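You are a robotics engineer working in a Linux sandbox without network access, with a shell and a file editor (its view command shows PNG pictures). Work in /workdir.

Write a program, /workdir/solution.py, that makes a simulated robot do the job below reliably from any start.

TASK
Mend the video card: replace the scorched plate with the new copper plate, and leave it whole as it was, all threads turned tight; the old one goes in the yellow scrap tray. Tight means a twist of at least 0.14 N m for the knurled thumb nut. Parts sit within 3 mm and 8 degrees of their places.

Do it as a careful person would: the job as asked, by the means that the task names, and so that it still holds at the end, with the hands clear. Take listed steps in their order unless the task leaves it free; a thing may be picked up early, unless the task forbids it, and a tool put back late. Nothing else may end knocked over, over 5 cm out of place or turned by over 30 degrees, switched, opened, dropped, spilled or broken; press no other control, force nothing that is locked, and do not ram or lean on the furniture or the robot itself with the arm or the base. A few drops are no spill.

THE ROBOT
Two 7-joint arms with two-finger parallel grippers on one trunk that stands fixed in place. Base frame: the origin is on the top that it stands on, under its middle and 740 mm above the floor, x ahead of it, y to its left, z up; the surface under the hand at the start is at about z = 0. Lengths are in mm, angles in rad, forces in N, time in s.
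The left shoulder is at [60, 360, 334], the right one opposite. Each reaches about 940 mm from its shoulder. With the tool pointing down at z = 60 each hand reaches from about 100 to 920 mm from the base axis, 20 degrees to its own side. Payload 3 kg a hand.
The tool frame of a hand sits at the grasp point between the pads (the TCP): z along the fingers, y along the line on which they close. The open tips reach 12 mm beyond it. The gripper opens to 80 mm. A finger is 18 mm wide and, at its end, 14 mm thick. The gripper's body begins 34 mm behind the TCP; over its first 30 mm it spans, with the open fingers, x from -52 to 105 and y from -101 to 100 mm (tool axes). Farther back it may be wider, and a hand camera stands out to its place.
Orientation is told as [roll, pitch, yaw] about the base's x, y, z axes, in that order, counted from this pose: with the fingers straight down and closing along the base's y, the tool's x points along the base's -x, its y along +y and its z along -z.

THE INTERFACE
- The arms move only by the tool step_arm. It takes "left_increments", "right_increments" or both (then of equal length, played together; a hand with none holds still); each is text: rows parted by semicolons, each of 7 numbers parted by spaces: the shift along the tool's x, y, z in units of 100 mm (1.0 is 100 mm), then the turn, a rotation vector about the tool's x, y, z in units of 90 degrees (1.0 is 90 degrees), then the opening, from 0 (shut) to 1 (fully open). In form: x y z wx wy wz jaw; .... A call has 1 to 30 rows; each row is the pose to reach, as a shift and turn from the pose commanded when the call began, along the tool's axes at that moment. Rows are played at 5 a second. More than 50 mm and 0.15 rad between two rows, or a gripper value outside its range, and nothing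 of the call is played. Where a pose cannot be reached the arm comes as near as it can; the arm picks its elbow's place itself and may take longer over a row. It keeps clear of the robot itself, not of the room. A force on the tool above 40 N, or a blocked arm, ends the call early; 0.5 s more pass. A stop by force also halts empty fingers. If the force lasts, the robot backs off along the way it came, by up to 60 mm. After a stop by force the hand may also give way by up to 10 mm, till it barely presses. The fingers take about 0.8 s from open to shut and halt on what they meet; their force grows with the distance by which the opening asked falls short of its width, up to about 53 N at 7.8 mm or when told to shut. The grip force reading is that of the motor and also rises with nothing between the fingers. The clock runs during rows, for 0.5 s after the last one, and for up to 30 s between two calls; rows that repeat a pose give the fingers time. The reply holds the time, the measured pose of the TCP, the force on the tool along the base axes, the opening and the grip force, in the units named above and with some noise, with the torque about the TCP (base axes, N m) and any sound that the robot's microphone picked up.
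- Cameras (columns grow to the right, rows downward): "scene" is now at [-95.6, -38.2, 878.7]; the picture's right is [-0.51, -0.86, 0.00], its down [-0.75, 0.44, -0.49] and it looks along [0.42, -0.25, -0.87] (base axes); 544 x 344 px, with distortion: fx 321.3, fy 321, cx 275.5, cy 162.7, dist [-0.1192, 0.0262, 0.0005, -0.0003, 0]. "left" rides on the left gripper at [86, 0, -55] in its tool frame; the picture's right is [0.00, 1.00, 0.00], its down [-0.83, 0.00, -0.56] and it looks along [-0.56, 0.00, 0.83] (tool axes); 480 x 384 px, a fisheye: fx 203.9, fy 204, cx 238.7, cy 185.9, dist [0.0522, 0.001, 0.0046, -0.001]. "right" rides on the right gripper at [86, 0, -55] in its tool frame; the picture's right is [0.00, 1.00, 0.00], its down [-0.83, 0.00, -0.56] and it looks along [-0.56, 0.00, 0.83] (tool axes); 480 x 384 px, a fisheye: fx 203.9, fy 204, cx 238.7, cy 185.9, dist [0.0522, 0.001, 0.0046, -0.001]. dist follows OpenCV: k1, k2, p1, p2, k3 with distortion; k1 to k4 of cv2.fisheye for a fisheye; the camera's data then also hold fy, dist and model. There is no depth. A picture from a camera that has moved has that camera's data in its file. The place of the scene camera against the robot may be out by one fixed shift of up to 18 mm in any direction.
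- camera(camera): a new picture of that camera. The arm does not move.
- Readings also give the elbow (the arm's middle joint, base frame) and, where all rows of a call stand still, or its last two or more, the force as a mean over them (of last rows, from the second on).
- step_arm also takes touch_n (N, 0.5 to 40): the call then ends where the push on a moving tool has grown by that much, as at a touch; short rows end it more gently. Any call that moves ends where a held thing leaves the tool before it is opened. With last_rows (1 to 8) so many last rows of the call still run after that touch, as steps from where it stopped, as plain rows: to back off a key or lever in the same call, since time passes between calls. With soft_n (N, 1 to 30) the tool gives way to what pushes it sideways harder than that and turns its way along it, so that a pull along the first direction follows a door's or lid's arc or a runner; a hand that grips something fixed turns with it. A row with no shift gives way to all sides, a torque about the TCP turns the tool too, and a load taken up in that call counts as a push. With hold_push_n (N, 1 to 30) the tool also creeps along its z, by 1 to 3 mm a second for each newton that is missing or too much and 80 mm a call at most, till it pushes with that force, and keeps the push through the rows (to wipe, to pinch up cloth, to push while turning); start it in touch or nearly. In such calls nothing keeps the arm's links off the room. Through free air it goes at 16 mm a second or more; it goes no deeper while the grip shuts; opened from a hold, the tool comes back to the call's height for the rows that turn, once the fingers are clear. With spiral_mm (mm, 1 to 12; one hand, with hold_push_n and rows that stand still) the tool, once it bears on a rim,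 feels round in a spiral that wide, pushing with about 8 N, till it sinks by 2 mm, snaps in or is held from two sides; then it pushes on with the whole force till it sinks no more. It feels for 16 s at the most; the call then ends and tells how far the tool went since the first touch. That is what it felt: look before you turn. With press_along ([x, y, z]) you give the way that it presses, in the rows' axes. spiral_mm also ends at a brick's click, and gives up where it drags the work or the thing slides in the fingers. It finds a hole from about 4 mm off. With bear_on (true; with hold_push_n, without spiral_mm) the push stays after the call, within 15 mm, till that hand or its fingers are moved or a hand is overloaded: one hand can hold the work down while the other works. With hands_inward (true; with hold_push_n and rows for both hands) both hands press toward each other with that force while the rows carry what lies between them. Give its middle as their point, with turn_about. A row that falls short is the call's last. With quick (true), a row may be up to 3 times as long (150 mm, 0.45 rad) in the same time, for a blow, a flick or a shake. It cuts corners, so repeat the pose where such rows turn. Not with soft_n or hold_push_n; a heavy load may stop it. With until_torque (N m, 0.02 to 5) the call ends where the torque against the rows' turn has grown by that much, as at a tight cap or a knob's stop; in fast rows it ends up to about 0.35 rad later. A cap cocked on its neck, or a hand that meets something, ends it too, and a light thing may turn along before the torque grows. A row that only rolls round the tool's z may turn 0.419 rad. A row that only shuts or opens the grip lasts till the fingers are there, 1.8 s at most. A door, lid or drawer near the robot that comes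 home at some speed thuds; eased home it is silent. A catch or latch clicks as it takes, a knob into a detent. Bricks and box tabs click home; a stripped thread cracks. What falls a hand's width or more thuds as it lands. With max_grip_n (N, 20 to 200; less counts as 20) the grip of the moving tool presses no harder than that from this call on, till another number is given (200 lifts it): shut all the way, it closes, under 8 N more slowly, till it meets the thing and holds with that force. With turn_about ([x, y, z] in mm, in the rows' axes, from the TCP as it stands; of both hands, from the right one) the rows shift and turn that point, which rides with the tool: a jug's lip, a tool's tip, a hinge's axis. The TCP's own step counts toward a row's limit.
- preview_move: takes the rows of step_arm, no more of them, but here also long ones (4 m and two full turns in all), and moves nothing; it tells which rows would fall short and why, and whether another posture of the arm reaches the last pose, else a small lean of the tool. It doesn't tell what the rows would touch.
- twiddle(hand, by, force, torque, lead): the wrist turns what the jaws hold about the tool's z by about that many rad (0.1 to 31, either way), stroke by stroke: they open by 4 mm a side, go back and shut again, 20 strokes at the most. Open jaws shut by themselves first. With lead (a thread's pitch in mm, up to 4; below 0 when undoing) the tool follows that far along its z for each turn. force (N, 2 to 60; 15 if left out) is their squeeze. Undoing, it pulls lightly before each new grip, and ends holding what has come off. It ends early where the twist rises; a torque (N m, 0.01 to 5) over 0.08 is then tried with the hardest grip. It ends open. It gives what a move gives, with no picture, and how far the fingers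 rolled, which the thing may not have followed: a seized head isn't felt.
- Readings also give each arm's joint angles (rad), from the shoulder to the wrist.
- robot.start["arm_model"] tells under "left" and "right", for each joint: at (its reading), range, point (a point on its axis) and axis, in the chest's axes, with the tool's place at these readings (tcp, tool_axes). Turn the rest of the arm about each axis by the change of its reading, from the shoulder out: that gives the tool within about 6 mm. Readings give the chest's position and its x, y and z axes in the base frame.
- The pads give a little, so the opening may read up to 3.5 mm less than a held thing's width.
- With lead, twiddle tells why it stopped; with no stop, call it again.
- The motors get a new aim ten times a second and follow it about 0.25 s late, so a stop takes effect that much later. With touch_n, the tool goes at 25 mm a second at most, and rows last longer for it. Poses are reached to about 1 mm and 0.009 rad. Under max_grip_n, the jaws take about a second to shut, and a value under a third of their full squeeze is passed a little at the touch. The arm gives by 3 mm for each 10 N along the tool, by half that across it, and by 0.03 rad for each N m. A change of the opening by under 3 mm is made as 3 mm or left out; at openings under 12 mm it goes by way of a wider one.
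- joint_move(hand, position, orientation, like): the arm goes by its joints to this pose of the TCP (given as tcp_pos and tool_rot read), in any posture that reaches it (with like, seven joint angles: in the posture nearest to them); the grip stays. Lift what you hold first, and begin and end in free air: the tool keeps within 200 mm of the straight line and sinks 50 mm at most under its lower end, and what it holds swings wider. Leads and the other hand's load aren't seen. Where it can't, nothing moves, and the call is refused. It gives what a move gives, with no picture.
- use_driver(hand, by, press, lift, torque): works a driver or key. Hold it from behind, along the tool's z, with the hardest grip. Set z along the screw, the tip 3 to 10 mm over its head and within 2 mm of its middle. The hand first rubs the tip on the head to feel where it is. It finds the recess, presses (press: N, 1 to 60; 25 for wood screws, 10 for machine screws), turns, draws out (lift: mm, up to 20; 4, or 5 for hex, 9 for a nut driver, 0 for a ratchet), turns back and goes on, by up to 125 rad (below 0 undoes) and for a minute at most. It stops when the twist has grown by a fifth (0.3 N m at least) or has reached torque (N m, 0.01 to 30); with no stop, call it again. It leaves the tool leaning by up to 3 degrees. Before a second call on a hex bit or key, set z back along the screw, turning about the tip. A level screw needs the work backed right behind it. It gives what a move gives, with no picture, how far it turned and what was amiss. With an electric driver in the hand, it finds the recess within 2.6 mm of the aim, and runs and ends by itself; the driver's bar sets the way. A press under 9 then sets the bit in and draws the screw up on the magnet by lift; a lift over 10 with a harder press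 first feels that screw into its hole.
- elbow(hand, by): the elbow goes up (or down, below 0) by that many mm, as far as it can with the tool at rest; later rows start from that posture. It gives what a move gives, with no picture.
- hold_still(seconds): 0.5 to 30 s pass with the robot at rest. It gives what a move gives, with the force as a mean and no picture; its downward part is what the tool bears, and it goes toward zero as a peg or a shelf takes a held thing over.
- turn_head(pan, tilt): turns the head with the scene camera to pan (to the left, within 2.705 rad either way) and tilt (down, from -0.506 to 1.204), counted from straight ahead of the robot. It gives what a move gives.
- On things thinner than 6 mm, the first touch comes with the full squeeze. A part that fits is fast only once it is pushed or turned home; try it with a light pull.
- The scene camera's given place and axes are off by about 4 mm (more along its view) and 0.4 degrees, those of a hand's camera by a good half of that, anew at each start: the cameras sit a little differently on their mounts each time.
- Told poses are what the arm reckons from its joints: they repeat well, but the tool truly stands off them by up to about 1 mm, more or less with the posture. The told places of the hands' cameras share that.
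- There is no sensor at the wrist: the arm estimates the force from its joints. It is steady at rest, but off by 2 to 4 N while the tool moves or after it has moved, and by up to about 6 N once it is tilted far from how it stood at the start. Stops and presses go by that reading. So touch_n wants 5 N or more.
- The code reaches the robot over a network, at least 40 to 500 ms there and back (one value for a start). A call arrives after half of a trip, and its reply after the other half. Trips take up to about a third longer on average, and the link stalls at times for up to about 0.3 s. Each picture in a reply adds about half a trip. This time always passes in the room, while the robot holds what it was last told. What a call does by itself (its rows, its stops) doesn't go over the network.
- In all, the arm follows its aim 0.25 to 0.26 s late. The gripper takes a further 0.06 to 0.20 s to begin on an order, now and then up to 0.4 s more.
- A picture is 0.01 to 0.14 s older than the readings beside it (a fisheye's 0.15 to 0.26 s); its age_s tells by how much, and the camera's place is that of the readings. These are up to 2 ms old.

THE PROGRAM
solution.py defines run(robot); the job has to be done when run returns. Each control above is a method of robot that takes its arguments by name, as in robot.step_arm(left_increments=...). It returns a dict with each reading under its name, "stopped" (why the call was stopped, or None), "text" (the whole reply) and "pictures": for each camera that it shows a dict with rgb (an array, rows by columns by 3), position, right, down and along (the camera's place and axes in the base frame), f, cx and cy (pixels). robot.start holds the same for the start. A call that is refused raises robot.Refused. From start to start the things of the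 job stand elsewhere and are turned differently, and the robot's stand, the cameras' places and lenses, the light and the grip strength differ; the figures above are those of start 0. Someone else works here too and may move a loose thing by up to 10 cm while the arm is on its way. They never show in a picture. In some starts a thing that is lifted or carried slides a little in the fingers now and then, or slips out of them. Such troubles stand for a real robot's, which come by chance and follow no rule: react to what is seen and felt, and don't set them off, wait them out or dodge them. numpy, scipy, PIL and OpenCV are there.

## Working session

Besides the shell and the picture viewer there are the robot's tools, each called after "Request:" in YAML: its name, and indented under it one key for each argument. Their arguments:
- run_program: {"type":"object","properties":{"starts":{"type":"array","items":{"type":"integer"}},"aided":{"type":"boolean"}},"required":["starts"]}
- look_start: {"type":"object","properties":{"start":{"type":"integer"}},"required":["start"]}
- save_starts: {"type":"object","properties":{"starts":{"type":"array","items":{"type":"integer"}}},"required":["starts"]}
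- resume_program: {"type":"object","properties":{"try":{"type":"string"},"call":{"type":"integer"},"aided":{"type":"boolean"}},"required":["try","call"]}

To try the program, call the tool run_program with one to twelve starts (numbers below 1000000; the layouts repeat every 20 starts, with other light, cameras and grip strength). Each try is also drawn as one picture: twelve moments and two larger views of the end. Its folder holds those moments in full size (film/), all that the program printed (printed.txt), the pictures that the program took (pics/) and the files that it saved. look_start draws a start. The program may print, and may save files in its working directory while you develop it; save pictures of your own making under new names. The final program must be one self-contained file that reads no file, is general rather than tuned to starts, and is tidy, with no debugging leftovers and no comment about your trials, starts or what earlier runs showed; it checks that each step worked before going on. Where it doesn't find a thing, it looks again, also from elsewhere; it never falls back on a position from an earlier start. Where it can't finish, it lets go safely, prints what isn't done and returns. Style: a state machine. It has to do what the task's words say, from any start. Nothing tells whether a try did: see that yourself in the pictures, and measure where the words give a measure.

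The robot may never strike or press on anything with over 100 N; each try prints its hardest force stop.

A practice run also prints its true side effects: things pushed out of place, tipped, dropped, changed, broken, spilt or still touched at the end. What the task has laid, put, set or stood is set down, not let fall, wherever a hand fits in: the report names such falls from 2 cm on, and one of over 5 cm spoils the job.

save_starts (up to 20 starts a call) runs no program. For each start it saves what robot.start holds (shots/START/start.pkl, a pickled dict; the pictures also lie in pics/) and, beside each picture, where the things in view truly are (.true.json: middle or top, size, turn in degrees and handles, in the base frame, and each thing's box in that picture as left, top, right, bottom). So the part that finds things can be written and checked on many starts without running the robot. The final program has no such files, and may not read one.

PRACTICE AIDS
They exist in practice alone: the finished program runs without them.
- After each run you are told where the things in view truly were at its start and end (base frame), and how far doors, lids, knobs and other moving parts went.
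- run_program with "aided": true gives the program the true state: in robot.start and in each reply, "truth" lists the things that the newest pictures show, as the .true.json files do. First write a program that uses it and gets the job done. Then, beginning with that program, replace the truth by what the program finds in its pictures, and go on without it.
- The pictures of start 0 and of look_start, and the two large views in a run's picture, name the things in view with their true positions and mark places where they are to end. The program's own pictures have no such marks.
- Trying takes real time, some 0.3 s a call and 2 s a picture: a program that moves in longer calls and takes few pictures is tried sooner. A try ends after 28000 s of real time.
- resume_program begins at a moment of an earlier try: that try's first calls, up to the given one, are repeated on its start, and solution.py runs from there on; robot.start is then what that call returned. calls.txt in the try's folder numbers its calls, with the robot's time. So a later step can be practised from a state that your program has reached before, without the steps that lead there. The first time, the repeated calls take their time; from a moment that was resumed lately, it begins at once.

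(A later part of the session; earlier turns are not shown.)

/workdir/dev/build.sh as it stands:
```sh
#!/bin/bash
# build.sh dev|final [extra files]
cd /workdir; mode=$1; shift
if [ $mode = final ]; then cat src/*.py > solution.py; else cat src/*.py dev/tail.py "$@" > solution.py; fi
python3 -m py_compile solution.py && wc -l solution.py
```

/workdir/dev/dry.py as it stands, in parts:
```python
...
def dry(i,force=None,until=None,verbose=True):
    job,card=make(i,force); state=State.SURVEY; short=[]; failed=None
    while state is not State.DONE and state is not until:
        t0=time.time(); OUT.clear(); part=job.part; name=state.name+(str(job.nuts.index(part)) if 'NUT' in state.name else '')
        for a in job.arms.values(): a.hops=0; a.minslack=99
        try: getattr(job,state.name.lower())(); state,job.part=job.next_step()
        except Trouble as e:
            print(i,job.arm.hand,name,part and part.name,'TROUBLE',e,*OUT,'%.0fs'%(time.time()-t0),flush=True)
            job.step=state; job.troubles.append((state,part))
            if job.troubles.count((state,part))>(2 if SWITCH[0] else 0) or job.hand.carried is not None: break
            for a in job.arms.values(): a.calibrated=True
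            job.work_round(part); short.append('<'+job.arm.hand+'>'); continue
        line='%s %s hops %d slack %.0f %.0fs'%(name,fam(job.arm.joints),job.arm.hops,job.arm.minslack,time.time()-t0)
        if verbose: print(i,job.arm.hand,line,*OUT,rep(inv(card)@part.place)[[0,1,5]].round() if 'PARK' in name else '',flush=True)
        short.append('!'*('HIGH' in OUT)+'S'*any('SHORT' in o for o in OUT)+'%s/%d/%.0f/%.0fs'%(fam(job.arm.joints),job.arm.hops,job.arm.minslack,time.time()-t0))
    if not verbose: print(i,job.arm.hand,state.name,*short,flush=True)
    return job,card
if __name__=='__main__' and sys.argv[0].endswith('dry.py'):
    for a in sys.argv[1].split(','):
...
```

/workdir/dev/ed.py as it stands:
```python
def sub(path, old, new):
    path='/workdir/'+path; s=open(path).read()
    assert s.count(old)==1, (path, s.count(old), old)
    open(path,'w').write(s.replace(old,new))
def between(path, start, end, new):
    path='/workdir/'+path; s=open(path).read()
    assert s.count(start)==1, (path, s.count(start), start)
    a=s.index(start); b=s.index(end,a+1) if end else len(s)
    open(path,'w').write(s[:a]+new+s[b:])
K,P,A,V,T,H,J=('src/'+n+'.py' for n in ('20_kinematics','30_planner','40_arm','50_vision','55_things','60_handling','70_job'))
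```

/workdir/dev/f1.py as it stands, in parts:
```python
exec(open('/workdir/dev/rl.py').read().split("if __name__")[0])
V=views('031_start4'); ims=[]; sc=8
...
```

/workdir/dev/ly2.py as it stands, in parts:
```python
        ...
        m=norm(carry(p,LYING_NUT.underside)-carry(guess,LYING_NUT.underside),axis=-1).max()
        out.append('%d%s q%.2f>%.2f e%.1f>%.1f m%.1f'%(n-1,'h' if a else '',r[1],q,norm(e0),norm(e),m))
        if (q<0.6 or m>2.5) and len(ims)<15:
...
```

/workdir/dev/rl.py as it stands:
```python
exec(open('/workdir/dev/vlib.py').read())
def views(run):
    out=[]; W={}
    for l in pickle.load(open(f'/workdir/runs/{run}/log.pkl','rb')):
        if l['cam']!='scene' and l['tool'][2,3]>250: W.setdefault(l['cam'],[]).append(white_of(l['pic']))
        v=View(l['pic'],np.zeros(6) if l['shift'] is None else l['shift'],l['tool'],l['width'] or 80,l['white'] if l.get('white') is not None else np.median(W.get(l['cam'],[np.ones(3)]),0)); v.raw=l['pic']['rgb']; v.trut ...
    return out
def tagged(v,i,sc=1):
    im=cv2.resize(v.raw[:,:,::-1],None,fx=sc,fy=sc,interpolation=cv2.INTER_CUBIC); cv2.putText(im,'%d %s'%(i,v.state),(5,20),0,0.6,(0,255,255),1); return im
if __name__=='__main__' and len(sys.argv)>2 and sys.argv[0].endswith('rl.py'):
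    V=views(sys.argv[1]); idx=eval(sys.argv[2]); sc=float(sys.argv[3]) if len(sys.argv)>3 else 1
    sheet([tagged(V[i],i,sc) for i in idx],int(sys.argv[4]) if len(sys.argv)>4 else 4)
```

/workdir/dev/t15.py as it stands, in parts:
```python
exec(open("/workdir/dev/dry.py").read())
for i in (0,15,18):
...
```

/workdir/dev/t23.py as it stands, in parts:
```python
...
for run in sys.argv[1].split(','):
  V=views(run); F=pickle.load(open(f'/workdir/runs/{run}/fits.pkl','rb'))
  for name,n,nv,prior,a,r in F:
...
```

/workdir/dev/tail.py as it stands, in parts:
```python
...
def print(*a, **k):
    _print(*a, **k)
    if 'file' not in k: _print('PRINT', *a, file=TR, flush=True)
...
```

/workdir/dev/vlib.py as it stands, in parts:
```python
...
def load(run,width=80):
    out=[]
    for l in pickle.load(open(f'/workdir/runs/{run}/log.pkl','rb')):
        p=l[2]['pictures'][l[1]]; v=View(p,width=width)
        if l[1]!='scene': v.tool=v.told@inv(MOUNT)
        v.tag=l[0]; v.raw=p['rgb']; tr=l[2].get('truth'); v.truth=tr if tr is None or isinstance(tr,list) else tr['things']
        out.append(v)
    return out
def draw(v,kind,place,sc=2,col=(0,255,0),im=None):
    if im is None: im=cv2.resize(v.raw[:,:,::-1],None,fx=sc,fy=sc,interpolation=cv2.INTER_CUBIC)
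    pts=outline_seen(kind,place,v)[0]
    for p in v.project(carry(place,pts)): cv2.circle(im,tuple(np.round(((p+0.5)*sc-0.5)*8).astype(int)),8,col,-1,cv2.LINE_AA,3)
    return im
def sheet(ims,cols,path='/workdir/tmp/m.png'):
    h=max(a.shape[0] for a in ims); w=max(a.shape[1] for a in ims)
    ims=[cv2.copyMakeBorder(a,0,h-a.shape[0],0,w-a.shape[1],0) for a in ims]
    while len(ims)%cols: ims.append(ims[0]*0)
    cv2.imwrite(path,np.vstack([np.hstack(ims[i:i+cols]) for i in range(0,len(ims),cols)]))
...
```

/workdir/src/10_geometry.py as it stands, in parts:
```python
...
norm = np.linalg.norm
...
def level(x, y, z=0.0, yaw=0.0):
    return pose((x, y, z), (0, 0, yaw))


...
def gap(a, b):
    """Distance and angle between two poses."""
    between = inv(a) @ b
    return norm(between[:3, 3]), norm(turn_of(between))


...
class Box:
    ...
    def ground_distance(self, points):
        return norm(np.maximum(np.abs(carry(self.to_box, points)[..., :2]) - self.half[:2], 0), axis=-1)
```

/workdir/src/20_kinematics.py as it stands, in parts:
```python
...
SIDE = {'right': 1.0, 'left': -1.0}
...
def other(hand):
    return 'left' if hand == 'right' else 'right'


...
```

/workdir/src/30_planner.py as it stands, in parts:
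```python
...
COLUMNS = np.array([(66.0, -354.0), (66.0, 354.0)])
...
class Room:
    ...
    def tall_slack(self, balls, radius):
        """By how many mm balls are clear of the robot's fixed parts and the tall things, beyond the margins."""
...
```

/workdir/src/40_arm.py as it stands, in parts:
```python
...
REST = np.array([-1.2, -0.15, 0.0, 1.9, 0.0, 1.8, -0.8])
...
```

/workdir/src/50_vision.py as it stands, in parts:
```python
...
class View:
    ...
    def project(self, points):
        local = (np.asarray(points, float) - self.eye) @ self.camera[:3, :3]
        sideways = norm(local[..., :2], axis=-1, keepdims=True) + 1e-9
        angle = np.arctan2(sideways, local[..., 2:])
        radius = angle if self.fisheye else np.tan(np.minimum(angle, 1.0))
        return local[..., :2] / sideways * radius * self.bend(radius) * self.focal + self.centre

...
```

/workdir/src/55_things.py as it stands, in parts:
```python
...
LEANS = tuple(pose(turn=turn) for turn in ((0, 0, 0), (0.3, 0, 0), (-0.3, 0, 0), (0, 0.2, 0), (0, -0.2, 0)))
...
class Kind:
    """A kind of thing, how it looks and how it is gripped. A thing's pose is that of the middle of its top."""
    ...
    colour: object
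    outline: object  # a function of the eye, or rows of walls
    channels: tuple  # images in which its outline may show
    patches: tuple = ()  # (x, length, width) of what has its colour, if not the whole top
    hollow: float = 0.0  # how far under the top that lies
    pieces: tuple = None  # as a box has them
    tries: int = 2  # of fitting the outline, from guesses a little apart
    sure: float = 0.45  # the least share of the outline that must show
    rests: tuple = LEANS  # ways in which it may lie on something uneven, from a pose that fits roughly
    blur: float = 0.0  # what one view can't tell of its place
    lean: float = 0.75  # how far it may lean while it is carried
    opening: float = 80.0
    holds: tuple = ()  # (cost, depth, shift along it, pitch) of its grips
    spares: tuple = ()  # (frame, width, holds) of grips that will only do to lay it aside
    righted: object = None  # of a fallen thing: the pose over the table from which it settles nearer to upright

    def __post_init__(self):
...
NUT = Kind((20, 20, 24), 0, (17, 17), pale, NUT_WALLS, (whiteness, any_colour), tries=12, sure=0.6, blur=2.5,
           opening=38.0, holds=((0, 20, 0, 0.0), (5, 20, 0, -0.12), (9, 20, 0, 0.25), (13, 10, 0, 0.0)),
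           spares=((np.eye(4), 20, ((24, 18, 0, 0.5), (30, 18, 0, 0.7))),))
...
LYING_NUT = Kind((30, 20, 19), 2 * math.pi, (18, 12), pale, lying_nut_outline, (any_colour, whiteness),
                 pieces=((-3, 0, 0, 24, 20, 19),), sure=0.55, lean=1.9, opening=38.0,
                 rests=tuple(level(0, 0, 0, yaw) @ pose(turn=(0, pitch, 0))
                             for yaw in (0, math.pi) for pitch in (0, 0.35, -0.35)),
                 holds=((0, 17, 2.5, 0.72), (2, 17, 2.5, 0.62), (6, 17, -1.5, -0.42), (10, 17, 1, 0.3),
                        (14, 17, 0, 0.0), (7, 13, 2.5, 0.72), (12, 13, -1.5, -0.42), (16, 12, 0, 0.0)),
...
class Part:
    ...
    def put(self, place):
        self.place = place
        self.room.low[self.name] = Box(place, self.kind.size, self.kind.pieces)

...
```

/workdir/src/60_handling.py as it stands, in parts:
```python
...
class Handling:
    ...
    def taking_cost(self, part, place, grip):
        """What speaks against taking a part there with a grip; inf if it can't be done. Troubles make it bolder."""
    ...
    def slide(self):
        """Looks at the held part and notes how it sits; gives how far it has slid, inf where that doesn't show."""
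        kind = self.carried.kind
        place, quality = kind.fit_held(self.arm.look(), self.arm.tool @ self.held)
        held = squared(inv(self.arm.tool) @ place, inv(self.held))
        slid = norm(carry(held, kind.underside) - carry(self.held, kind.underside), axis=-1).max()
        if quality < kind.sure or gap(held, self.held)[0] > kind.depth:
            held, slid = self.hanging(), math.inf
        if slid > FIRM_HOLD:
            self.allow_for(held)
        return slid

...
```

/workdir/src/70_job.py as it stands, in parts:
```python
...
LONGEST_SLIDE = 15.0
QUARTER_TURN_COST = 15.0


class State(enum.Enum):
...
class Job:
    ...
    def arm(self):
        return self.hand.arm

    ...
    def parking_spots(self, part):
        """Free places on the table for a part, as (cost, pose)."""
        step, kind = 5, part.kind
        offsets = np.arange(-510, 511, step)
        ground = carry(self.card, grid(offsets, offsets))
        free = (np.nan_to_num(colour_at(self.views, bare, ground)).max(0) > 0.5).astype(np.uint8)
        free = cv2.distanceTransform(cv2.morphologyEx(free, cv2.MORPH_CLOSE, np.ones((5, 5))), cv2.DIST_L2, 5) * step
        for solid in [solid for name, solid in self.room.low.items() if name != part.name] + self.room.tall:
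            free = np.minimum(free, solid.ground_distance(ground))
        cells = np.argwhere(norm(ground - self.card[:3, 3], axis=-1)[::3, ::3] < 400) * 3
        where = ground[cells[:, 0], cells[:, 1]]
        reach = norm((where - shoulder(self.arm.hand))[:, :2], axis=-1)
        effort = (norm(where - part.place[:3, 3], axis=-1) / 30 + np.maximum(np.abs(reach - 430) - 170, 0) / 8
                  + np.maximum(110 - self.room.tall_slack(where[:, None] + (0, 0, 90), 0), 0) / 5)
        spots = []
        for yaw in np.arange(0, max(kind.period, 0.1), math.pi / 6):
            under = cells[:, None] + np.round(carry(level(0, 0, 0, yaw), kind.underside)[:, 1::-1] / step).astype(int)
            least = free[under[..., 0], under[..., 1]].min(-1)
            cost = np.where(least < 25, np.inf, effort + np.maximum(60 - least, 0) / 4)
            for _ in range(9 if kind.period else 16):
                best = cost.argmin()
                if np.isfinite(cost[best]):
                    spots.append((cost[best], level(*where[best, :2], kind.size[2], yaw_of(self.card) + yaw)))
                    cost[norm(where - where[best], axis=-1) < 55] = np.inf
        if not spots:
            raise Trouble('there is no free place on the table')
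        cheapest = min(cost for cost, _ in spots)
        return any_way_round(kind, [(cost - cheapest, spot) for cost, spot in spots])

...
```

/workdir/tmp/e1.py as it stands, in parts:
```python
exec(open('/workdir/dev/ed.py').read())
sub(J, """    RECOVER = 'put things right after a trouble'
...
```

```bash
cd /workdir; ls -la runs/{036_start124,039_start109,036_start136,039_start113,034_start7,033_start3,046_start140,042_start122,039_start122,036_start139}/log.pkl 2>&1 | cut -c1-120; grep -l "LYING_NUT 1 \[.* -[0-9][0-9][0-9]\.[0-9]* *-[0-9]" runs/0[34]*/trace.txt | head -0; for f in runs/0[34]*/trace.txt; do d=$(dirname $f); [ -f $d/log.pkl ] && grep -B2 "^  slide" $f | grep "fit LYING" | sed "s|^|$(basename $d)|" | cut -c1-150; done
```

```text
ls: cannot access 'runs/036_start124/log.pkl': No such file or directory
ls: cannot access 'runs/036_start136/log.pkl': No such file or directory
ls: cannot access 'runs/039_start113/log.pkl': No such file or directory
ls: cannot access 'runs/033_start3/log.pkl': No such file or directory
-rw-r--r-- 1 agent agent 40547535 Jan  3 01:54 runs/034_start7/log.pkl
-rw-r--r-- 1 agent agent 32776574 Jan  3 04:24 runs/036_start139/log.pkl
-rw-r--r-- 1 agent agent 37230125 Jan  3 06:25 runs/039_start109/log.pkl
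-rw-r--r-- 1 agent agent 36675609 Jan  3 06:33 runs/039_start122/log.pkl
-rw-r--r-- 1 agent agent 33895734 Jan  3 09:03 runs/042_start122/log.pkl
-rw-r--r-- 1 agent agent 36670182 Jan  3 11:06 runs/046_start140/log.pkl
032_start100  fit LYING_NUT 1 [ 331.71 -425.88   50.36    0.21    0.33  122.47] q1.00 moved [ 0.92  0.01  3.46 -0.   -0.02 -0.07]
032_start100  fit LYING_NUT 1 [ 347.91 -444.74   45.98    0.12    0.07   59.66] q0.92 moved [-0.    0.   -1.07  0.   -0.   -0.04]
032_start100  fit LYING_NUT 1 [ 244.33 -366.5    91.16   90.74  -52.24   90.85] q1.00 moved [-0.64  0.01  0.75  0.03  0.04 -0.02]
032_start100  fit LYING_NUT 1 [ 179.23 -129.22   63.35   -0.11    0.15 -178.28] q0.75 moved [-0.75 -0.    0.8   0.01 -0.07  0.01]
032_start100  fit LYING_NUT 1 [ 243.83 -193.86   86.51  -69.08  -69.46  -69.18] q0.75 moved [-4.81 -0.01  0.29  0.    0.    0.  ]
032_start100  fit LYING_NUT 1 [408.14   4.82  47.75   0.11   0.03  -0.25] q0.75 moved [0.34 0.   0.4  0.01 0.03 0.  ]
032_start100  fit LYING_NUT 1 [ 244.51 -193.4    92.17  -69.31  -69.16  -68.99] q0.80 moved [ 0.57 -0.    0.15  0.01  0.    0.  ]
032_start104  fit LYING_NUT 1 [243.   150.96  81.27 -12.85 -25.45 -42.22] q0.42 moved [ 0.61 -0.05  0.93 -0.   -0.   -0.  ]
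032_start104  fit LYING_NUT 1 [449.82 342.83  48.01  -0.26   0.22 -75.05] q1.00 moved [-0.62  0.    0.36  0.01  0.01 -0.05]
032_start104  fit LYING_NUT 1 [ 198.22  132.93  121.46 -119.16  -16.22 -119.05] q1.00 moved [-0.52  0.    0.09  0.03  0.   -0.02]
032_start111  fit LYING_NUT 1 [ 338.75 -587.69   42.82   -0.03    0.14  -32.59] q0.86 moved [ 1.13  1.03 -3.72 -0.07  0.01  0.02]
032_start111  fit LYING_NUT 1 [ 367.42 -543.04   48.12    0.09    0.02    0.89] q0.92 moved [-0.79 -0.    1.47 -0.    0.02  0.04]
032_start111  fit LYING_NUT 1 [ 247.11 -465.22   96.16   90.45  -52.27   90.55] q0.93 moved [-1.23 -1.23  0.42 -0.08  0.02  0.05]
032_start111  fit LYING_NUT 1 [ 314.8  -431.94   74.74   -0.1     0.32 -158.  ] q1.00 moved [ 1.19 -0.01  2.94 -0.   -0.02 -0.07]
032_start111  fit LYING_NUT 1 [ 260.13 -573.8    54.12   -0.03    0.   -180.  ] q1.00 moved [ 0.7  -0.    2.57 -0.   -0.02  0.  ]
032_start111  fit LYING_NUT 1 [ 263.12 -587.7    49.68   -0.1    -0.04   60.35] q0.92 moved [-1.   -0.    2.43 -0.01  0.02  0.01]
032_start113  fit LYING_NUT 1 [ 227.14 -521.45   76.71   -0.16   -0.19  142.47] q1.00 moved [-0.66  0.01 -1.99 -0.    0.02  0.04]
032_start113  fit LYING_NUT 1 [ 246.94 -635.53   46.88   -0.      0.    117.89] q0.60 moved [ 0.02 -0.   -0.45 -0.    0.    0.  ]
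032_start113  fit LYING_NUT 1 [ 238.85 -525.75   54.95   -0.12   -0.17  113.6 ] q0.83 moved [-0.43  0.01 -3.06 -0.    0.01  0.04]
032_start113  fit LYING_NUT 1 [ 263.92 -574.26   50.55   -0.01    0.01  149.98] q0.58 moved [0.09 0.   0.4  0.   0.01 0.01]
032_start118  fit LYING_NUT 1 [ 248.   -555.82   45.71   -0.02   -0.02  -90.18] q0.92 moved [ 1.05  0.   -2.44 -0.   -0.03  0.  ]
032_start118  fit LYING_NUT 1 [  50.38 -631.84   44.51    0.09   -0.11  -91.75] q1.00 moved [ 0.48 -0.01 -2.84  0.   -0.01 -0.02]
032_start118  fit LYING_NUT 1 [  50.32 -631.35   44.09   -0.02   -0.02  -91.13] q1.00 moved [ 1.49  0.   -2.96  0.   -0.03 -0.03]
032_start118  fit LYING_NUT 1 [  -8.93 -630.68   44.27    0.43    0.44  -88.99] q1.00 moved [ 1.09  0.   -3.    0.   -0.02 -0.01]
033_start16  fit LYING_NUT 1 [ 514.85 -125.8    57.35   -0.07   -0.28  150.66] q0.60 moved [0.1  0.07 0.05 0.   0.   0.01]
033_start16  fit LYING_NUT 1 [165.13 -67.15  90.97 119.09 -15.6  119.  ] q0.60 moved [-0.91  0.06  0.11  0.    0.01 -0.01]
034_start7  fit LYING_NUT 1 [270.95 -70.74  57.41  -0.03   0.01 153.42] q0.53 moved [-0.1   0.01  0.51  0.    0.02  0.  ]
034_start7  fit LYING_NUT 1 [299.86 -94.2   57.6    0.03  -0.02 118.49] q0.82 moved [-0.59  0.06  1.    0.   -0.03 -0.  ]
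034_start7  fit LYING_NUT 1 [200.3  -25.46  96.3   90.64 -52.13  90.89] q0.80 moved [-0.19 -0.17  0.8  -0.01 -0.02 -0.  ]
036_start131  fit LYING_NUT 1 [ 204.38 -560.96   57.47   -0.13    0.     32.08] q0.62 moved [-0.78  0.72  0.47  0.01  0.04  0.08]
036_start131  fit LYING_NUT 1 [ 259.13 -588.19   59.41    0.12    0.06   58.87] q0.75 moved [-0.03  0.11  0.41  0.   -0.   -0.03]
036_start131  fit LYING_NUT 1 [ 250.46 -473.74   91.36   90.63  -52.54   90.89] q0.82 moved [-0.62  0.01 -0.08  0.    0.01  0.01]
036_start139  fit LYING_NUT 1 [ 249.06 -199.53   60.39   -0.09   -0.1    73.69] q0.96 moved [ 0.52 -1.27  0.79 -0.01 -0.02 -0.08]
036_start139  fit LYING_NUT 1 [ 195.73 -104.73   91.89  -69.3   -69.26  -68.84] q0.83 moved [ 0.02  0.35  1.47  0.02 -0.02  0.01]
039_start109  fit LYING_NUT 1 [241.92 480.78  57.15   0.06   0.11 -50.51] q0.87 moved [ 0.28  0.27  0.14  0.    0.01 -0.03]
039_start109  fit LYING_NUT 1 [ 326.87  261.91   91.43 -100.75  -41.77 -100.98] q0.38 moved [ 0.16 -0.31  0.13 -0.01 -0.    0.01]
039_start109  fit LYING_NUT 1 [350.62 442.78  56.88  -0.08  -0.    13.71] q0.76 moved [ 0.26  0.28 -0.12  0.    0.01 -0.06]
039_start109  fit LYING_NUT 1 [ 328.81  257.64   91.52 -119.43  -15.38 -119.11] q0.67 moved [-0.14 -0.41 -0.55 -0.02 -0.    0.01]
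039_start122  fit LYING_NUT 1 [ 149.09 -132.71   60.2     0.1    -0.06   18.01] q0.91 moved [-0.04 -1.75  0.4  -0.02 -0.08 -0.02]
039_start122  fit LYING_NUT 1 [ 247.09 -185.93   91.53  -69.21  -69.07  -69.4 ] q0.91 moved [ 0.01  0.38  0.06  0.02 -0.02 -0.  ]
040_start122  fit LYING_NUT 1 [  95.25 -109.89   57.3     0.08    0.14  126.15] q0.67 moved [ 0.21  0.23 -0.1   0.   -0.    0.07]
040_start122  fit LYING_NUT 1 [336.61  18.06  57.27   0.07   0.25 148.7 ] q0.84 moved [ 0.07  0.54  0.37  0.01 -0.   -0.08]
040_start122  fit LYING_NUT 1 [ 256.86 -191.88   99.7  -110.57  -29.18 -110.92] q0.65 moved [ 1.85  1.45  0.21  0.07 -0.   -0.03]
042_start122  fit LYING_NUT 1 [ 253.05  -53.5    57.35    0.      0.   -100.43] q0.45 moved [ 0.56 -0.    0.15  0.    0.    0.06]
042_start122  fit LYING_NUT 1 [ 352.44 -100.91   57.17   -0.08    0.08  -90.85] q0.91 moved [-0.16  0.01  0.27  0.   -0.    0.01]
042_start122  fit LYING_NUT 1 [ 246.7  -185.72   91.77  -69.49  -69.03  -69.61] q0.82 moved [-0.    0.09 -0.22  0.   -0.    0.  ]
046_start140  fit LYING_NUT 1 [ 340.3  -166.07   57.53   -0.63    0.37  162.62] q0.92 moved [-0.58 -1.11  0.52 -0.02  0.01  0.01]
046_start140  fit LYING_NUT 1 [ 246.17 -179.73   91.49  -69.3   -69.46  -69.56] q0.78 moved [ 0.05  0.36  2.47  0.02 -0.05 -0.  ]
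```

```bash
cd /workdir; cat > tmp/hn.py <<'EOF'
import warnings; warnings.simplefilter('ignore')
exec(open('/workdir/dev/rl.py').read().split("if __name__")[0])
ims=[]; CASES=[]
for run in ('039_start109','034_start7','042_start122','033_start16','040_start122'):
    V=views(run); F=pickle.load(open(f'/workdir/runs/{run}/fits.pkl','rb'))
    for k,n,nv,guess,a,r in F:
        if k=='LYING_NUT' and nv==1 and len(a)==2:
            v=V[n-1]; CASES.append((run,v,guess,r))
            if r[1]<0.7:
                im=draw(v,LYING_NUT,r[0],5); c=(v.project(r[0][:3,3][None])[0]*5).astype(int)
                x0,y0=max(c[0]-225,0),max(c[1]-200,0); im=im[y0:y0+400,x0:x0+450].copy(); cv2.putText(im,'%s q%.2f'%(run,r[1]),(5,20),0,0.6,(0,255,255),1); ims.append(im)
sheet(ims,4)
EOF
OMP_NUM_THREADS=1 python3 tmp/hn.py
```

```text
(no output)
```

View /workdir/tmp/m.png

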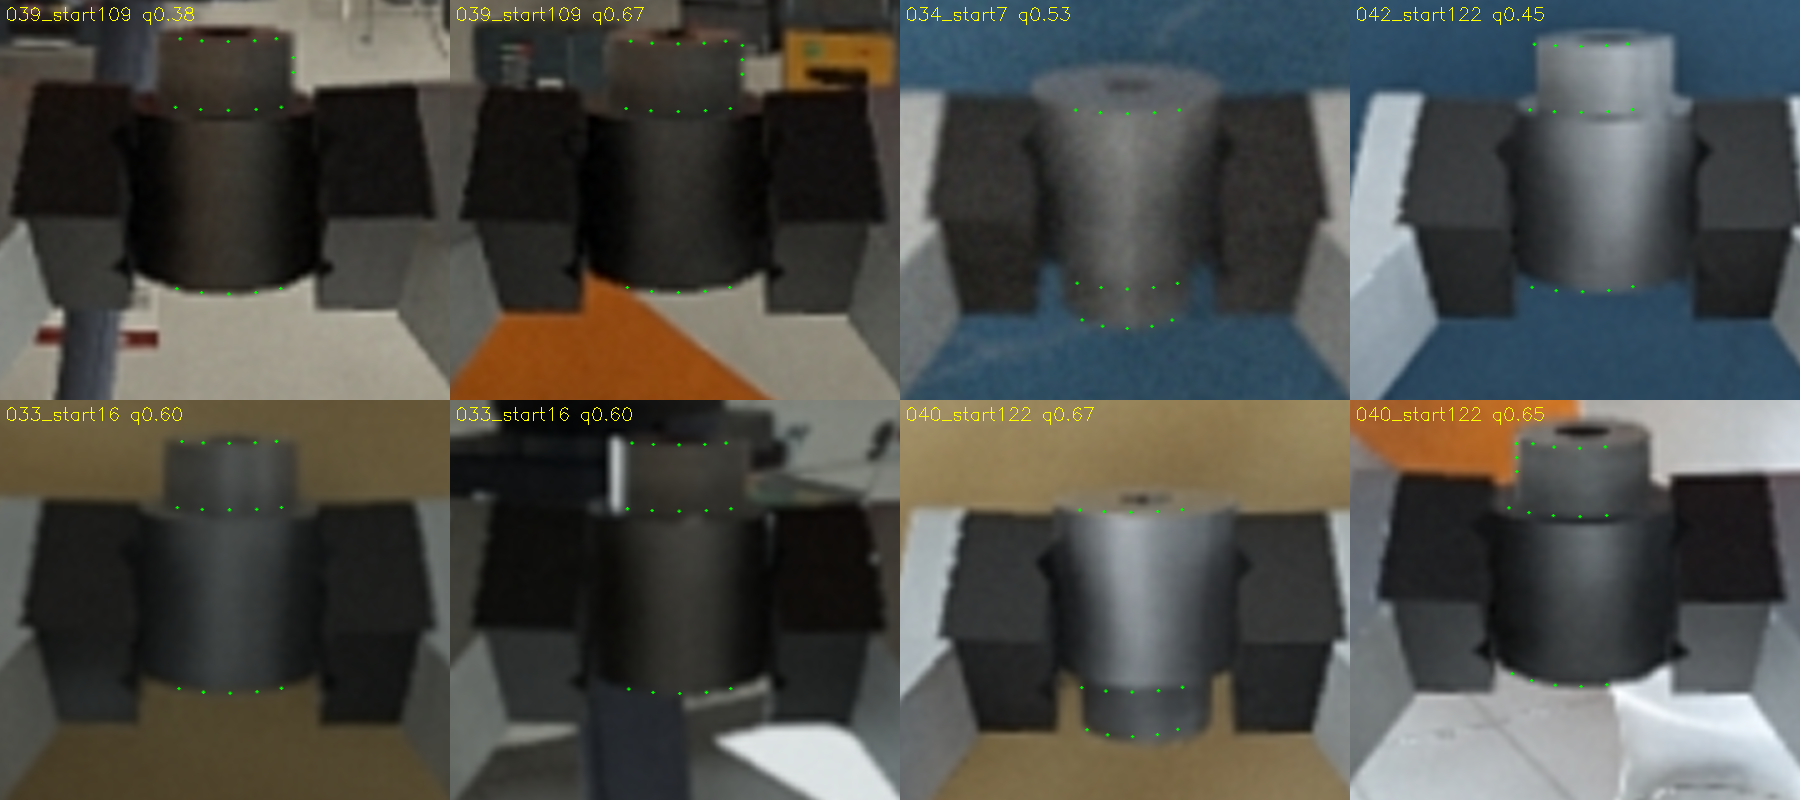

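```bash
cd /workdir; cat dev/lib.py | head -20; cat dev/t12.py | head -30; cat > tmp/e4.py <<'EOF'
exec(open('/workdir/dev/ed.py').read())
sub(T, """    rests: tuple = LEANS """, """    sure_held: float = None  # the same between the fingers, if they hide most of it
    rests: tuple = LEANS """)
sub(T, "pieces=((-3, 0, 0, 24, 20, 19),), sure=0.55, lean=1.9,", "pieces=((-3, 0, 0, 24, 20, 19),), sure=0.55, sure_held=0.3, lean=1.9,")
sub(H, "if quality < kind.sure or gap(held, self.held)[0] > kind.depth:", "if quality < (kind.sure_held or kind.sure) or gap(held, self.held)[0] > kind.depth:")
sub(J, "np.maximum(110 - self.room.tall_slack(", "np.maximum(ELBOW_ROOM - self.room.tall_slack(")
sub(J, "QUARTER_TURN_COST = 15.0\n", "QUARTER_TURN_COST = 15.0\nELBOW_ROOM = 110.0\n")
EOF
python3 tmp/e4.py; dev/build.sh dev
cat > dev/reachmc.py <<'EOF'
exec(open('/workdir/dev/dry.py').read().split("if __name__=='__main__' and")[0])
ELBOW_ROOM=float(os.environ.get('ER',ELBOW_ROOM))
EXTRA=Kind((30, 20, 19), 2 * math.pi, (18, 12), pale, lying_nut_outline, (any_colour, whiteness),
   spares=[(level(-3 * math.sin(turn), 0, 0, turn), width, ((cost, 15, 0, -0.2),(cost, 15, 0, -0.42)))
                         for turn, width, cost in zip(np.arange(0, 8) * math.pi / 8, (20,26, 29, 29, 24, 29, 29, 26),
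                                                      (20,24, 30, 26, 18, 26, 30, 24))])
LYING_NUT.spare_widths.update(EXTRA.spare_widths)
rng=np.random.default_rng(0)
for i in map(int,sys.argv[1].split(',')):
    job,card=dry(i,until=State.SET_NUT,verbose=False); h=job.hand; hand=job.arm.hand
    job.room.joints={s:REST.copy() for s in SIDE}
    for nut in job.nuts:
        p0=nut.place.copy(); res=[]
        job.room.low.pop(nut.name,None)
        for k in range(48):
            a=k*6.283/48; r=rng.uniform(70,105)
            place=level(p0[0,3]+r*math.cos(a),p0[1,3]+r*math.sin(a),19,rng.uniform(0,6.28))
            if min(s.ground_distance(place[:3,3]) for s in list(job.room.low.values())+job.room.tall)<15 or norm(place[:2,3]-COLUMNS,axis=-1).min()<85 or norm(place[:2,3])<62: continue
            nut.kind=LYING_NUT; nut.place=place
            def ok(grips): return any(h.taking_cost(nut,place,g)<math.inf for _,g in grips)
            h.variety=8
            c='p' if ok(LYING_NUT.grips) else 's' if ok(LYING_NUT.spare_grips) else 'x' if ok(EXTRA.spare_grips) else None
            if c is None:
                h.arm=job.arms[other(hand)]; c='o' if ok(LYING_NUT.grips+LYING_NUT.spare_grips+EXTRA.spare_grips) else 'N'; h.arm=job.arms[hand]
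            res.append(c)
        print('   ',i,hand,nut.name,p0[:2,3].round(),'slack %.0f'%job.room.tall_slack(p0[None,:3,3]*(1,1,0)+(0,0,90),0),{c:res.count(c) for c in 'psxoN'},flush=True)
        nut.kind=NUT; nut.put(p0)
EOF
export OMP_NUM_THREADS=1; (ER=110 timeout 560 python3 dev/reachmc.py 8,0,2,11,18,6,9,19,16,15 > tmp/mc110.txt 2>&1 &) ; ER=170 timeout 560 python3 dev/reachmc.py 8,0,2,11,18,6,9,19,16,15 > tmp/mc170.txt 2>&1; cat tmp/mc110.txt; echo; cat tmp/mc170.txt
```

```text
import glob,sys,json,pickle,time
for _f in sorted(glob.glob('/workdir/src/*.py')):
    exec(compile(open(_f).read(),_f,'exec'))
np.set_printoptions(linewidth=200,suppress=True,precision=2)
def trace(*a): pass
LEAF={15:None,16:None}
def layout(i):
    T=[]
    for f in glob.glob(f'/workdir/shots/{i}/pics/*.true.json'): T+=json.load(open(f))['things']
    out={}
    for t in T:
        if 'centre' in t: out.setdefault(t['name'],level(*t['centre'],math.radians(t['yaw'])))
    return out
exec(open('/workdir/dev/vlib.py').read())
def room_for(i):
    L=layout(i); card=at_height(L['fan shroud'],0); room=Room()
    room.joints={'left':REST.copy(),'right':REST.copy()}; room.work=card[:2,3]; room.low.update(card_solids(card))
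    tr=L.get('video card leaflet')
    edge=at_height(tr@level(0,-96.5),0) if tr is not None else card@{15:level(-5,180),16:level(-115,235,0,-0.04)}[i]
    room.tall=leaflet_solids(edge)
    return room,card,L
if __name__=='__main__':
  for i in (13,17,18,11,0,15,16,19):
    room,card,L=room_for(i); rng=np.random.default_rng(1)
    P=[]
    for z,us in ((375,(0,)),(117,(-86,0,86,288))):
        for u in us:
            q=np.concatenate([postures_at('right',card@level(u,121 if u>200 else 20*(z>300),z,yaw)@FINGERS_DOWN) for yaw in np.arange(0,6.28,0.5)])
            q=q[room.slack('right',q,True)>5]
            if len(q): P+=list(q[rng.integers(len(q),size=2)])
    out=[]
    for k in range(14):
        a,b=rng.choice(len(P),2,replace=False); t0=time.time()
        for seed in range(3):
            r=room.route('right',P[a],P[b],seed)
            if r is not None: break
        out.append('%s(%d,%.1fs)'%('X' if r is None else len(r),seed,time.time()-t0))
        if r is None: print('   ',P[a],P[b])
    print(i,len(P),*out)
2407 solution.py
8 left SET_NUT n/12/15/3s n/2/17/4s n/0/34/5s F+/5/9/12s F+/0/4/1s F+/3/6/5s n/4/17/3s n/4/19/6s n/2/19/4s n/1/22/1s F+/5/9/3s
    8 left first nut [315. -95.] slack 162 {'p': 27, 's': 0, 'x': 0, 'o': 0, 'N': 0}
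    8 left second nut [345. 325.] slack 108 {'p': 35, 's': 8, 'x': 0, 'o': 0, 'N': 0}
0 right SET_NUT F-/20/8/3s F+/12/9/4s F+/0/9/9s F+/3/9/13s F+/0/9/1s F+/4/9/7s F-/11/6/3s F-/2/7/5s n/7/6/3s n/3/9/4s n/4/9/4s
    0 right first nut [ 350. -445.] slack 117 {'p': 20, 's': 6, 'x': 0, 'o': 0, 'N': 0}
    0 right second nut [ 335. -130.] slack 179 {'p': 36, 's': 4, 'x': 0, 'o': 0, 'N': 0}
2 right SET_NUT F-/18/8/3s F+/12/9/6s F+/0/6/10s F+/3/9/12s F+/0/9/1s F+/4/9/7s F-/11/6/3s F-/2/3/4s n/6/17/2s n/3/9/3s n/5/9/5s
    2 right first nut [ 350. -445.] slack 98 {'p': 17, 's': 2, 'x': 0, 'o': 0, 'N': 2}
    2 right second nut [ 335. -130.] slack 175 {'p': 38, 's': 2, 'x': 0, 'o': 0, 'N': 0}
11 right SET_NUT F+/16/15/2s F+/4/8/11s F+/0/8/13s F+/4/9/5s F+/0/9/1s F+/8/-8/9s F+/3/8/3s n/6/18/4s n/3/9/2s !F-/10/5/32s !F+/11/9/4s
    11 right first nut [ 365. -545.] slack 127 {'p': 24, 's': 7, 'x': 0, 'o': 0, 'N': 0}
    11 right second nut [ 245. -170.] slack 158 {'p': 35, 's': 4, 'x': 0, 'o': 0, 'N': 0}
18 right SET_NUT F+/20/17/3s F+/4/9/4s F+/0/9/8s F+/4/3/8s F+/0/5/6s F+/7/4/8s F-/15/7/6s n/9/6/5s n/3/17/2s F-/10/4/4s !F-/14/8/4s
    18 right first nut [ 275. -525.] slack 147 {'p': 14, 's': 6, 'x': 0, 'o': 0, 'N': 0}
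    18 right second nut [155. -60.] slack 81 {'p': 36, 's': 5, 'x': 0, 'o': 0, 'N': 7}
6 left SET_NUT F+/15/11/1s F+/1/9/11s F+/0/9/8s F+/3/9/14s F+/0/8/1s F+/5/-8/4s F+/3/9/4s F-/12/9/5s n/9/7/2s n/3/9/4s n/3/8/2s
    6 left first nut [375. 480.] slack 235 {'p': 48, 's': 0, 'x': 0, 'o': 0, 'N': 0}
    6 left second nut [216. 576.] slack 169 {'p': 48, 's': 0, 'x': 0, 'o': 0, 'N': 0}
9 left SET_NUT F+/15/11/1s F+/1/9/10s F+/0/8/8s F+/3/9/12s F+/0/9/1s F+/4/6/5s F+/3/9/5s F-/10/9/4s n/13/1/9s n/7/8/4s n/2/7/3s
    9 left first nut [417. 332.] slack 145 {'p': 27, 's': 9, 'x': 0, 'o': 0, 'N': 0}
    9 left second nut [406. 406.] slack 192 {'p': 42, 's': 1, 'x': 0, 'o': 0, 'N': 0}
19 right FIT_NEW_PLATE copper plate TROUBLE the fingers met something at the copper plate SHORT ['move', 'hover', '<genexpr>', 'straddle'] 4/6 [ 113. -136.   26.] [-1.83 -0.28  2.86  2.82 -2.11 -0.09 -1.55] SHORT ['move', 'hover', '<genexpr>', 'straddle'] 0/2 [ 113. -136.   26.] [-1.83 -0.28  2.86  2.82 -2.11 -0.09 -1.55] 2s
19 right SET_NUT n/12/26/2s F+/5/9/11s F+/0/9/2s n/6/19/3s n/0/21/0s n/4/13/2s n/2/12/1s F-/5/14/5s <right> F-/10/9/4s n/5/12/2s n/2/13/2s
    19 right first nut [ 315. -195.] slack 138 {'p': 26, 's': 6, 'x': 0, 'o': 0, 'N': 0}
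    19 right second nut [ 90. 150.] slack 107 {'p': 24, 's': 11, 'x': 4, 'o': 2, 'N': 3}
16 right UNDO_NUT1 second nut TROUBLE the arm found no way 2s
16 left SET_NUT F+/14/16/1s n/3/12/3s n/0/16/10s <left> n/11/18/6s n/0/13/0s n/1/7/3s n/2/10/2s n/3/9/6s n/6/6/3s n/2/9/1s n/2/7/1s
    16 left first nut [265. -39.] slack 185 {'p': 31, 's': 0, 'x': 0, 'o': 0, 'N': 0}
    16 left second nut [ 180. -188.] slack 103 {'p': 24, 's': 0, 'x': 1, 'o': 0, 'N': 7}

8 left SET_NUT n/12/15/2s n/2/17/4s n/0/34/6s F+/5/9/11s F+/0/2/2s F+/2/6/7s n/4/17/2s n/4/19/5s n/2/19/3s n/1/22/2s F+/5/9/2s
    8 left first nut [ 270. -125.] slack 207 {'p': 18, 's': 0, 'x': 0, 'o': 0, 'N': 0}
    8 left second nut [ 75. 145.] slack 111 {'p': 11, 's': 6, 'x': 3, 'o': 7, 'N': 9}
0 right SET_NUT F-/20/8/2s F+/12/9/4s F+/0/9/9s F+/3/9/12s F+/0/9/1s F-/10/8/4s F-/2/-8/4s F-/3/7/5s n/7/6/3s n/2/9/3s n/4/9/3s
    0 right first nut [ 305. -460.] slack 155 {'p': 15, 's': 5, 'x': 0, 'o': 0, 'N': 0}
    0 right second nut [ 335. -175.] slack 172 {'p': 33, 's': 3, 'x': 0, 'o': 0, 'N': 0}
2 right SET_NUT F-/18/8/3s F+/12/9/4s F+/0/9/10s F+/4/9/17s F+/0/9/1s F-/11/9/5s F-/1/-8/3s F-/3/1/4s n/6/17/2s n/3/9/3s n/3/9/3s
    2 right first nut [ 260. -655.] slack 260 {'p': 30, 's': 2, 'x': 0, 'o': 0, 'N': 0}
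    2 right second nut [ 215. -100.] slack 153 {'p': 35, 's': 2, 'x': 0, 'o': 0, 'N': 0}
11 right SET_NUT F+/16/15/2s F+/4/8/10s F+/0/8/11s F+/3/9/3s F+/0/9/1s F+/7/2/7s F+/2/-8/7s n/6/18/4s n/3/9/3s !F+/15/5/7s F+/3/2/2s
    11 right first nut [ 260. -575.] slack 196 {'p': 18, 's': 1, 'x': 0, 'o': 0, 'N': 0}
    11 right second nut [ 230. -140.] slack 171 {'p': 43, 's': 3, 'x': 0, 'o': 0, 'N': 0}
18 right SET_NUT F+/20/17/3s F+/4/9/3s F+/0/9/8s F+/5/3/9s F+/0/5/5s F+/9/3/4s F-/15/3/5s n/9/6/4s n/3/17/2s F-/10/4/5s !F-/17/8/9s
    18 right first nut [ 110. -705.] slack 255 {'p': 41, 's': 0, 'x': 0, 'o': 0, 'N': 0}
    18 right second nut [215. -60.] slack 130 {'p': 43, 's': 5, 'x': 0, 'o': 0, 'N': 0}
6 left SET_NUT F+/15/11/2s F+/1/9/11s F+/0/1/6s F+/4/9/14s F+/0/9/1s F+/5/9/3s F+/3/9/4s F-/11/9/4s n/9/7/2s n/3/9/3s n/3/8/2s
    6 left first nut [396. 502.] slack 263 {'p': 48, 's': 0, 'x': 0, 'o': 0, 'N': 0}
    6 left second nut [237. 576.] slack 181 {'p': 48, 's': 0, 'x': 0, 'o': 0, 'N': 0}
9 left SET_NUT F+/15/11/2s F+/1/9/12s F+/0/1/5s F+/4/9/13s F+/0/9/1s F+/5/9/3s F+/3/9/4s F-/11/9/4s n/13/1/11s n/13/9/14s n/8/8/2s
    9 left first nut [396. 502.] slack 261 {'p': 47, 's': 1, 'x': 0, 'o': 0, 'N': 0}
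    9 left second nut [237. 576.] slack 181 {'p': 48, 's': 0, 'x': 0, 'o': 0, 'N': 0}
19 right FIT_NEW_PLATE copper plate TROUBLE the fingers met something at the copper plate SHORT ['move', 'hover', '<genexpr>', 'straddle'] 4/6 [ 113. -136.   26.] [-1.83 -0.28  2.86  2.82 -2.11 -0.09 -1.55] SHORT ['move', 'hover', '<genexpr>', 'straddle'] 0/2 [ 113. -136.   26.] [-1.83 -0.28  2.86  2.82 -2.11 -0.09 -1.55] 2s
19 right SET_NUT n/12/26/2s F+/5/9/10s F+/0/9/2s n/7/19/3s n/0/21/0s n/4/13/2s n/2/12/2s F-/5/14/5s <right> F-/6/14/2s n/5/12/2s n/2/13/2s
    19 right first nut [ 300. -195.] slack 151 {'p': 29, 's': 1, 'x': 0, 'o': 0, 'N': 0}
    19 right second nut [ 90. 150.] slack 107 {'p': 24, 's': 11, 'x': 4, 'o': 2, 'N': 3}
16 right UNDO_NUT1 second nut TROUBLE the arm found no way 3s
16 left SET_NUT F+/14/16/1s n/3/12/3s n/0/16/10s <left> n/11/18/6s n/0/19/0s n/2/7/2s n/2/16/1s n/3/9/6s n/6/6/3s n/1/16/1s n/2/7/1s
    16 left first nut [265. -39.] slack 185 {'p': 31, 's': 0, 'x': 0, 'o': 0, 'N': 0}
    16 left second nut [424.  -7.] slack 344 {'p': 40, 's': 0, 'x': 0, 'o': 0, 'N': 0}
```

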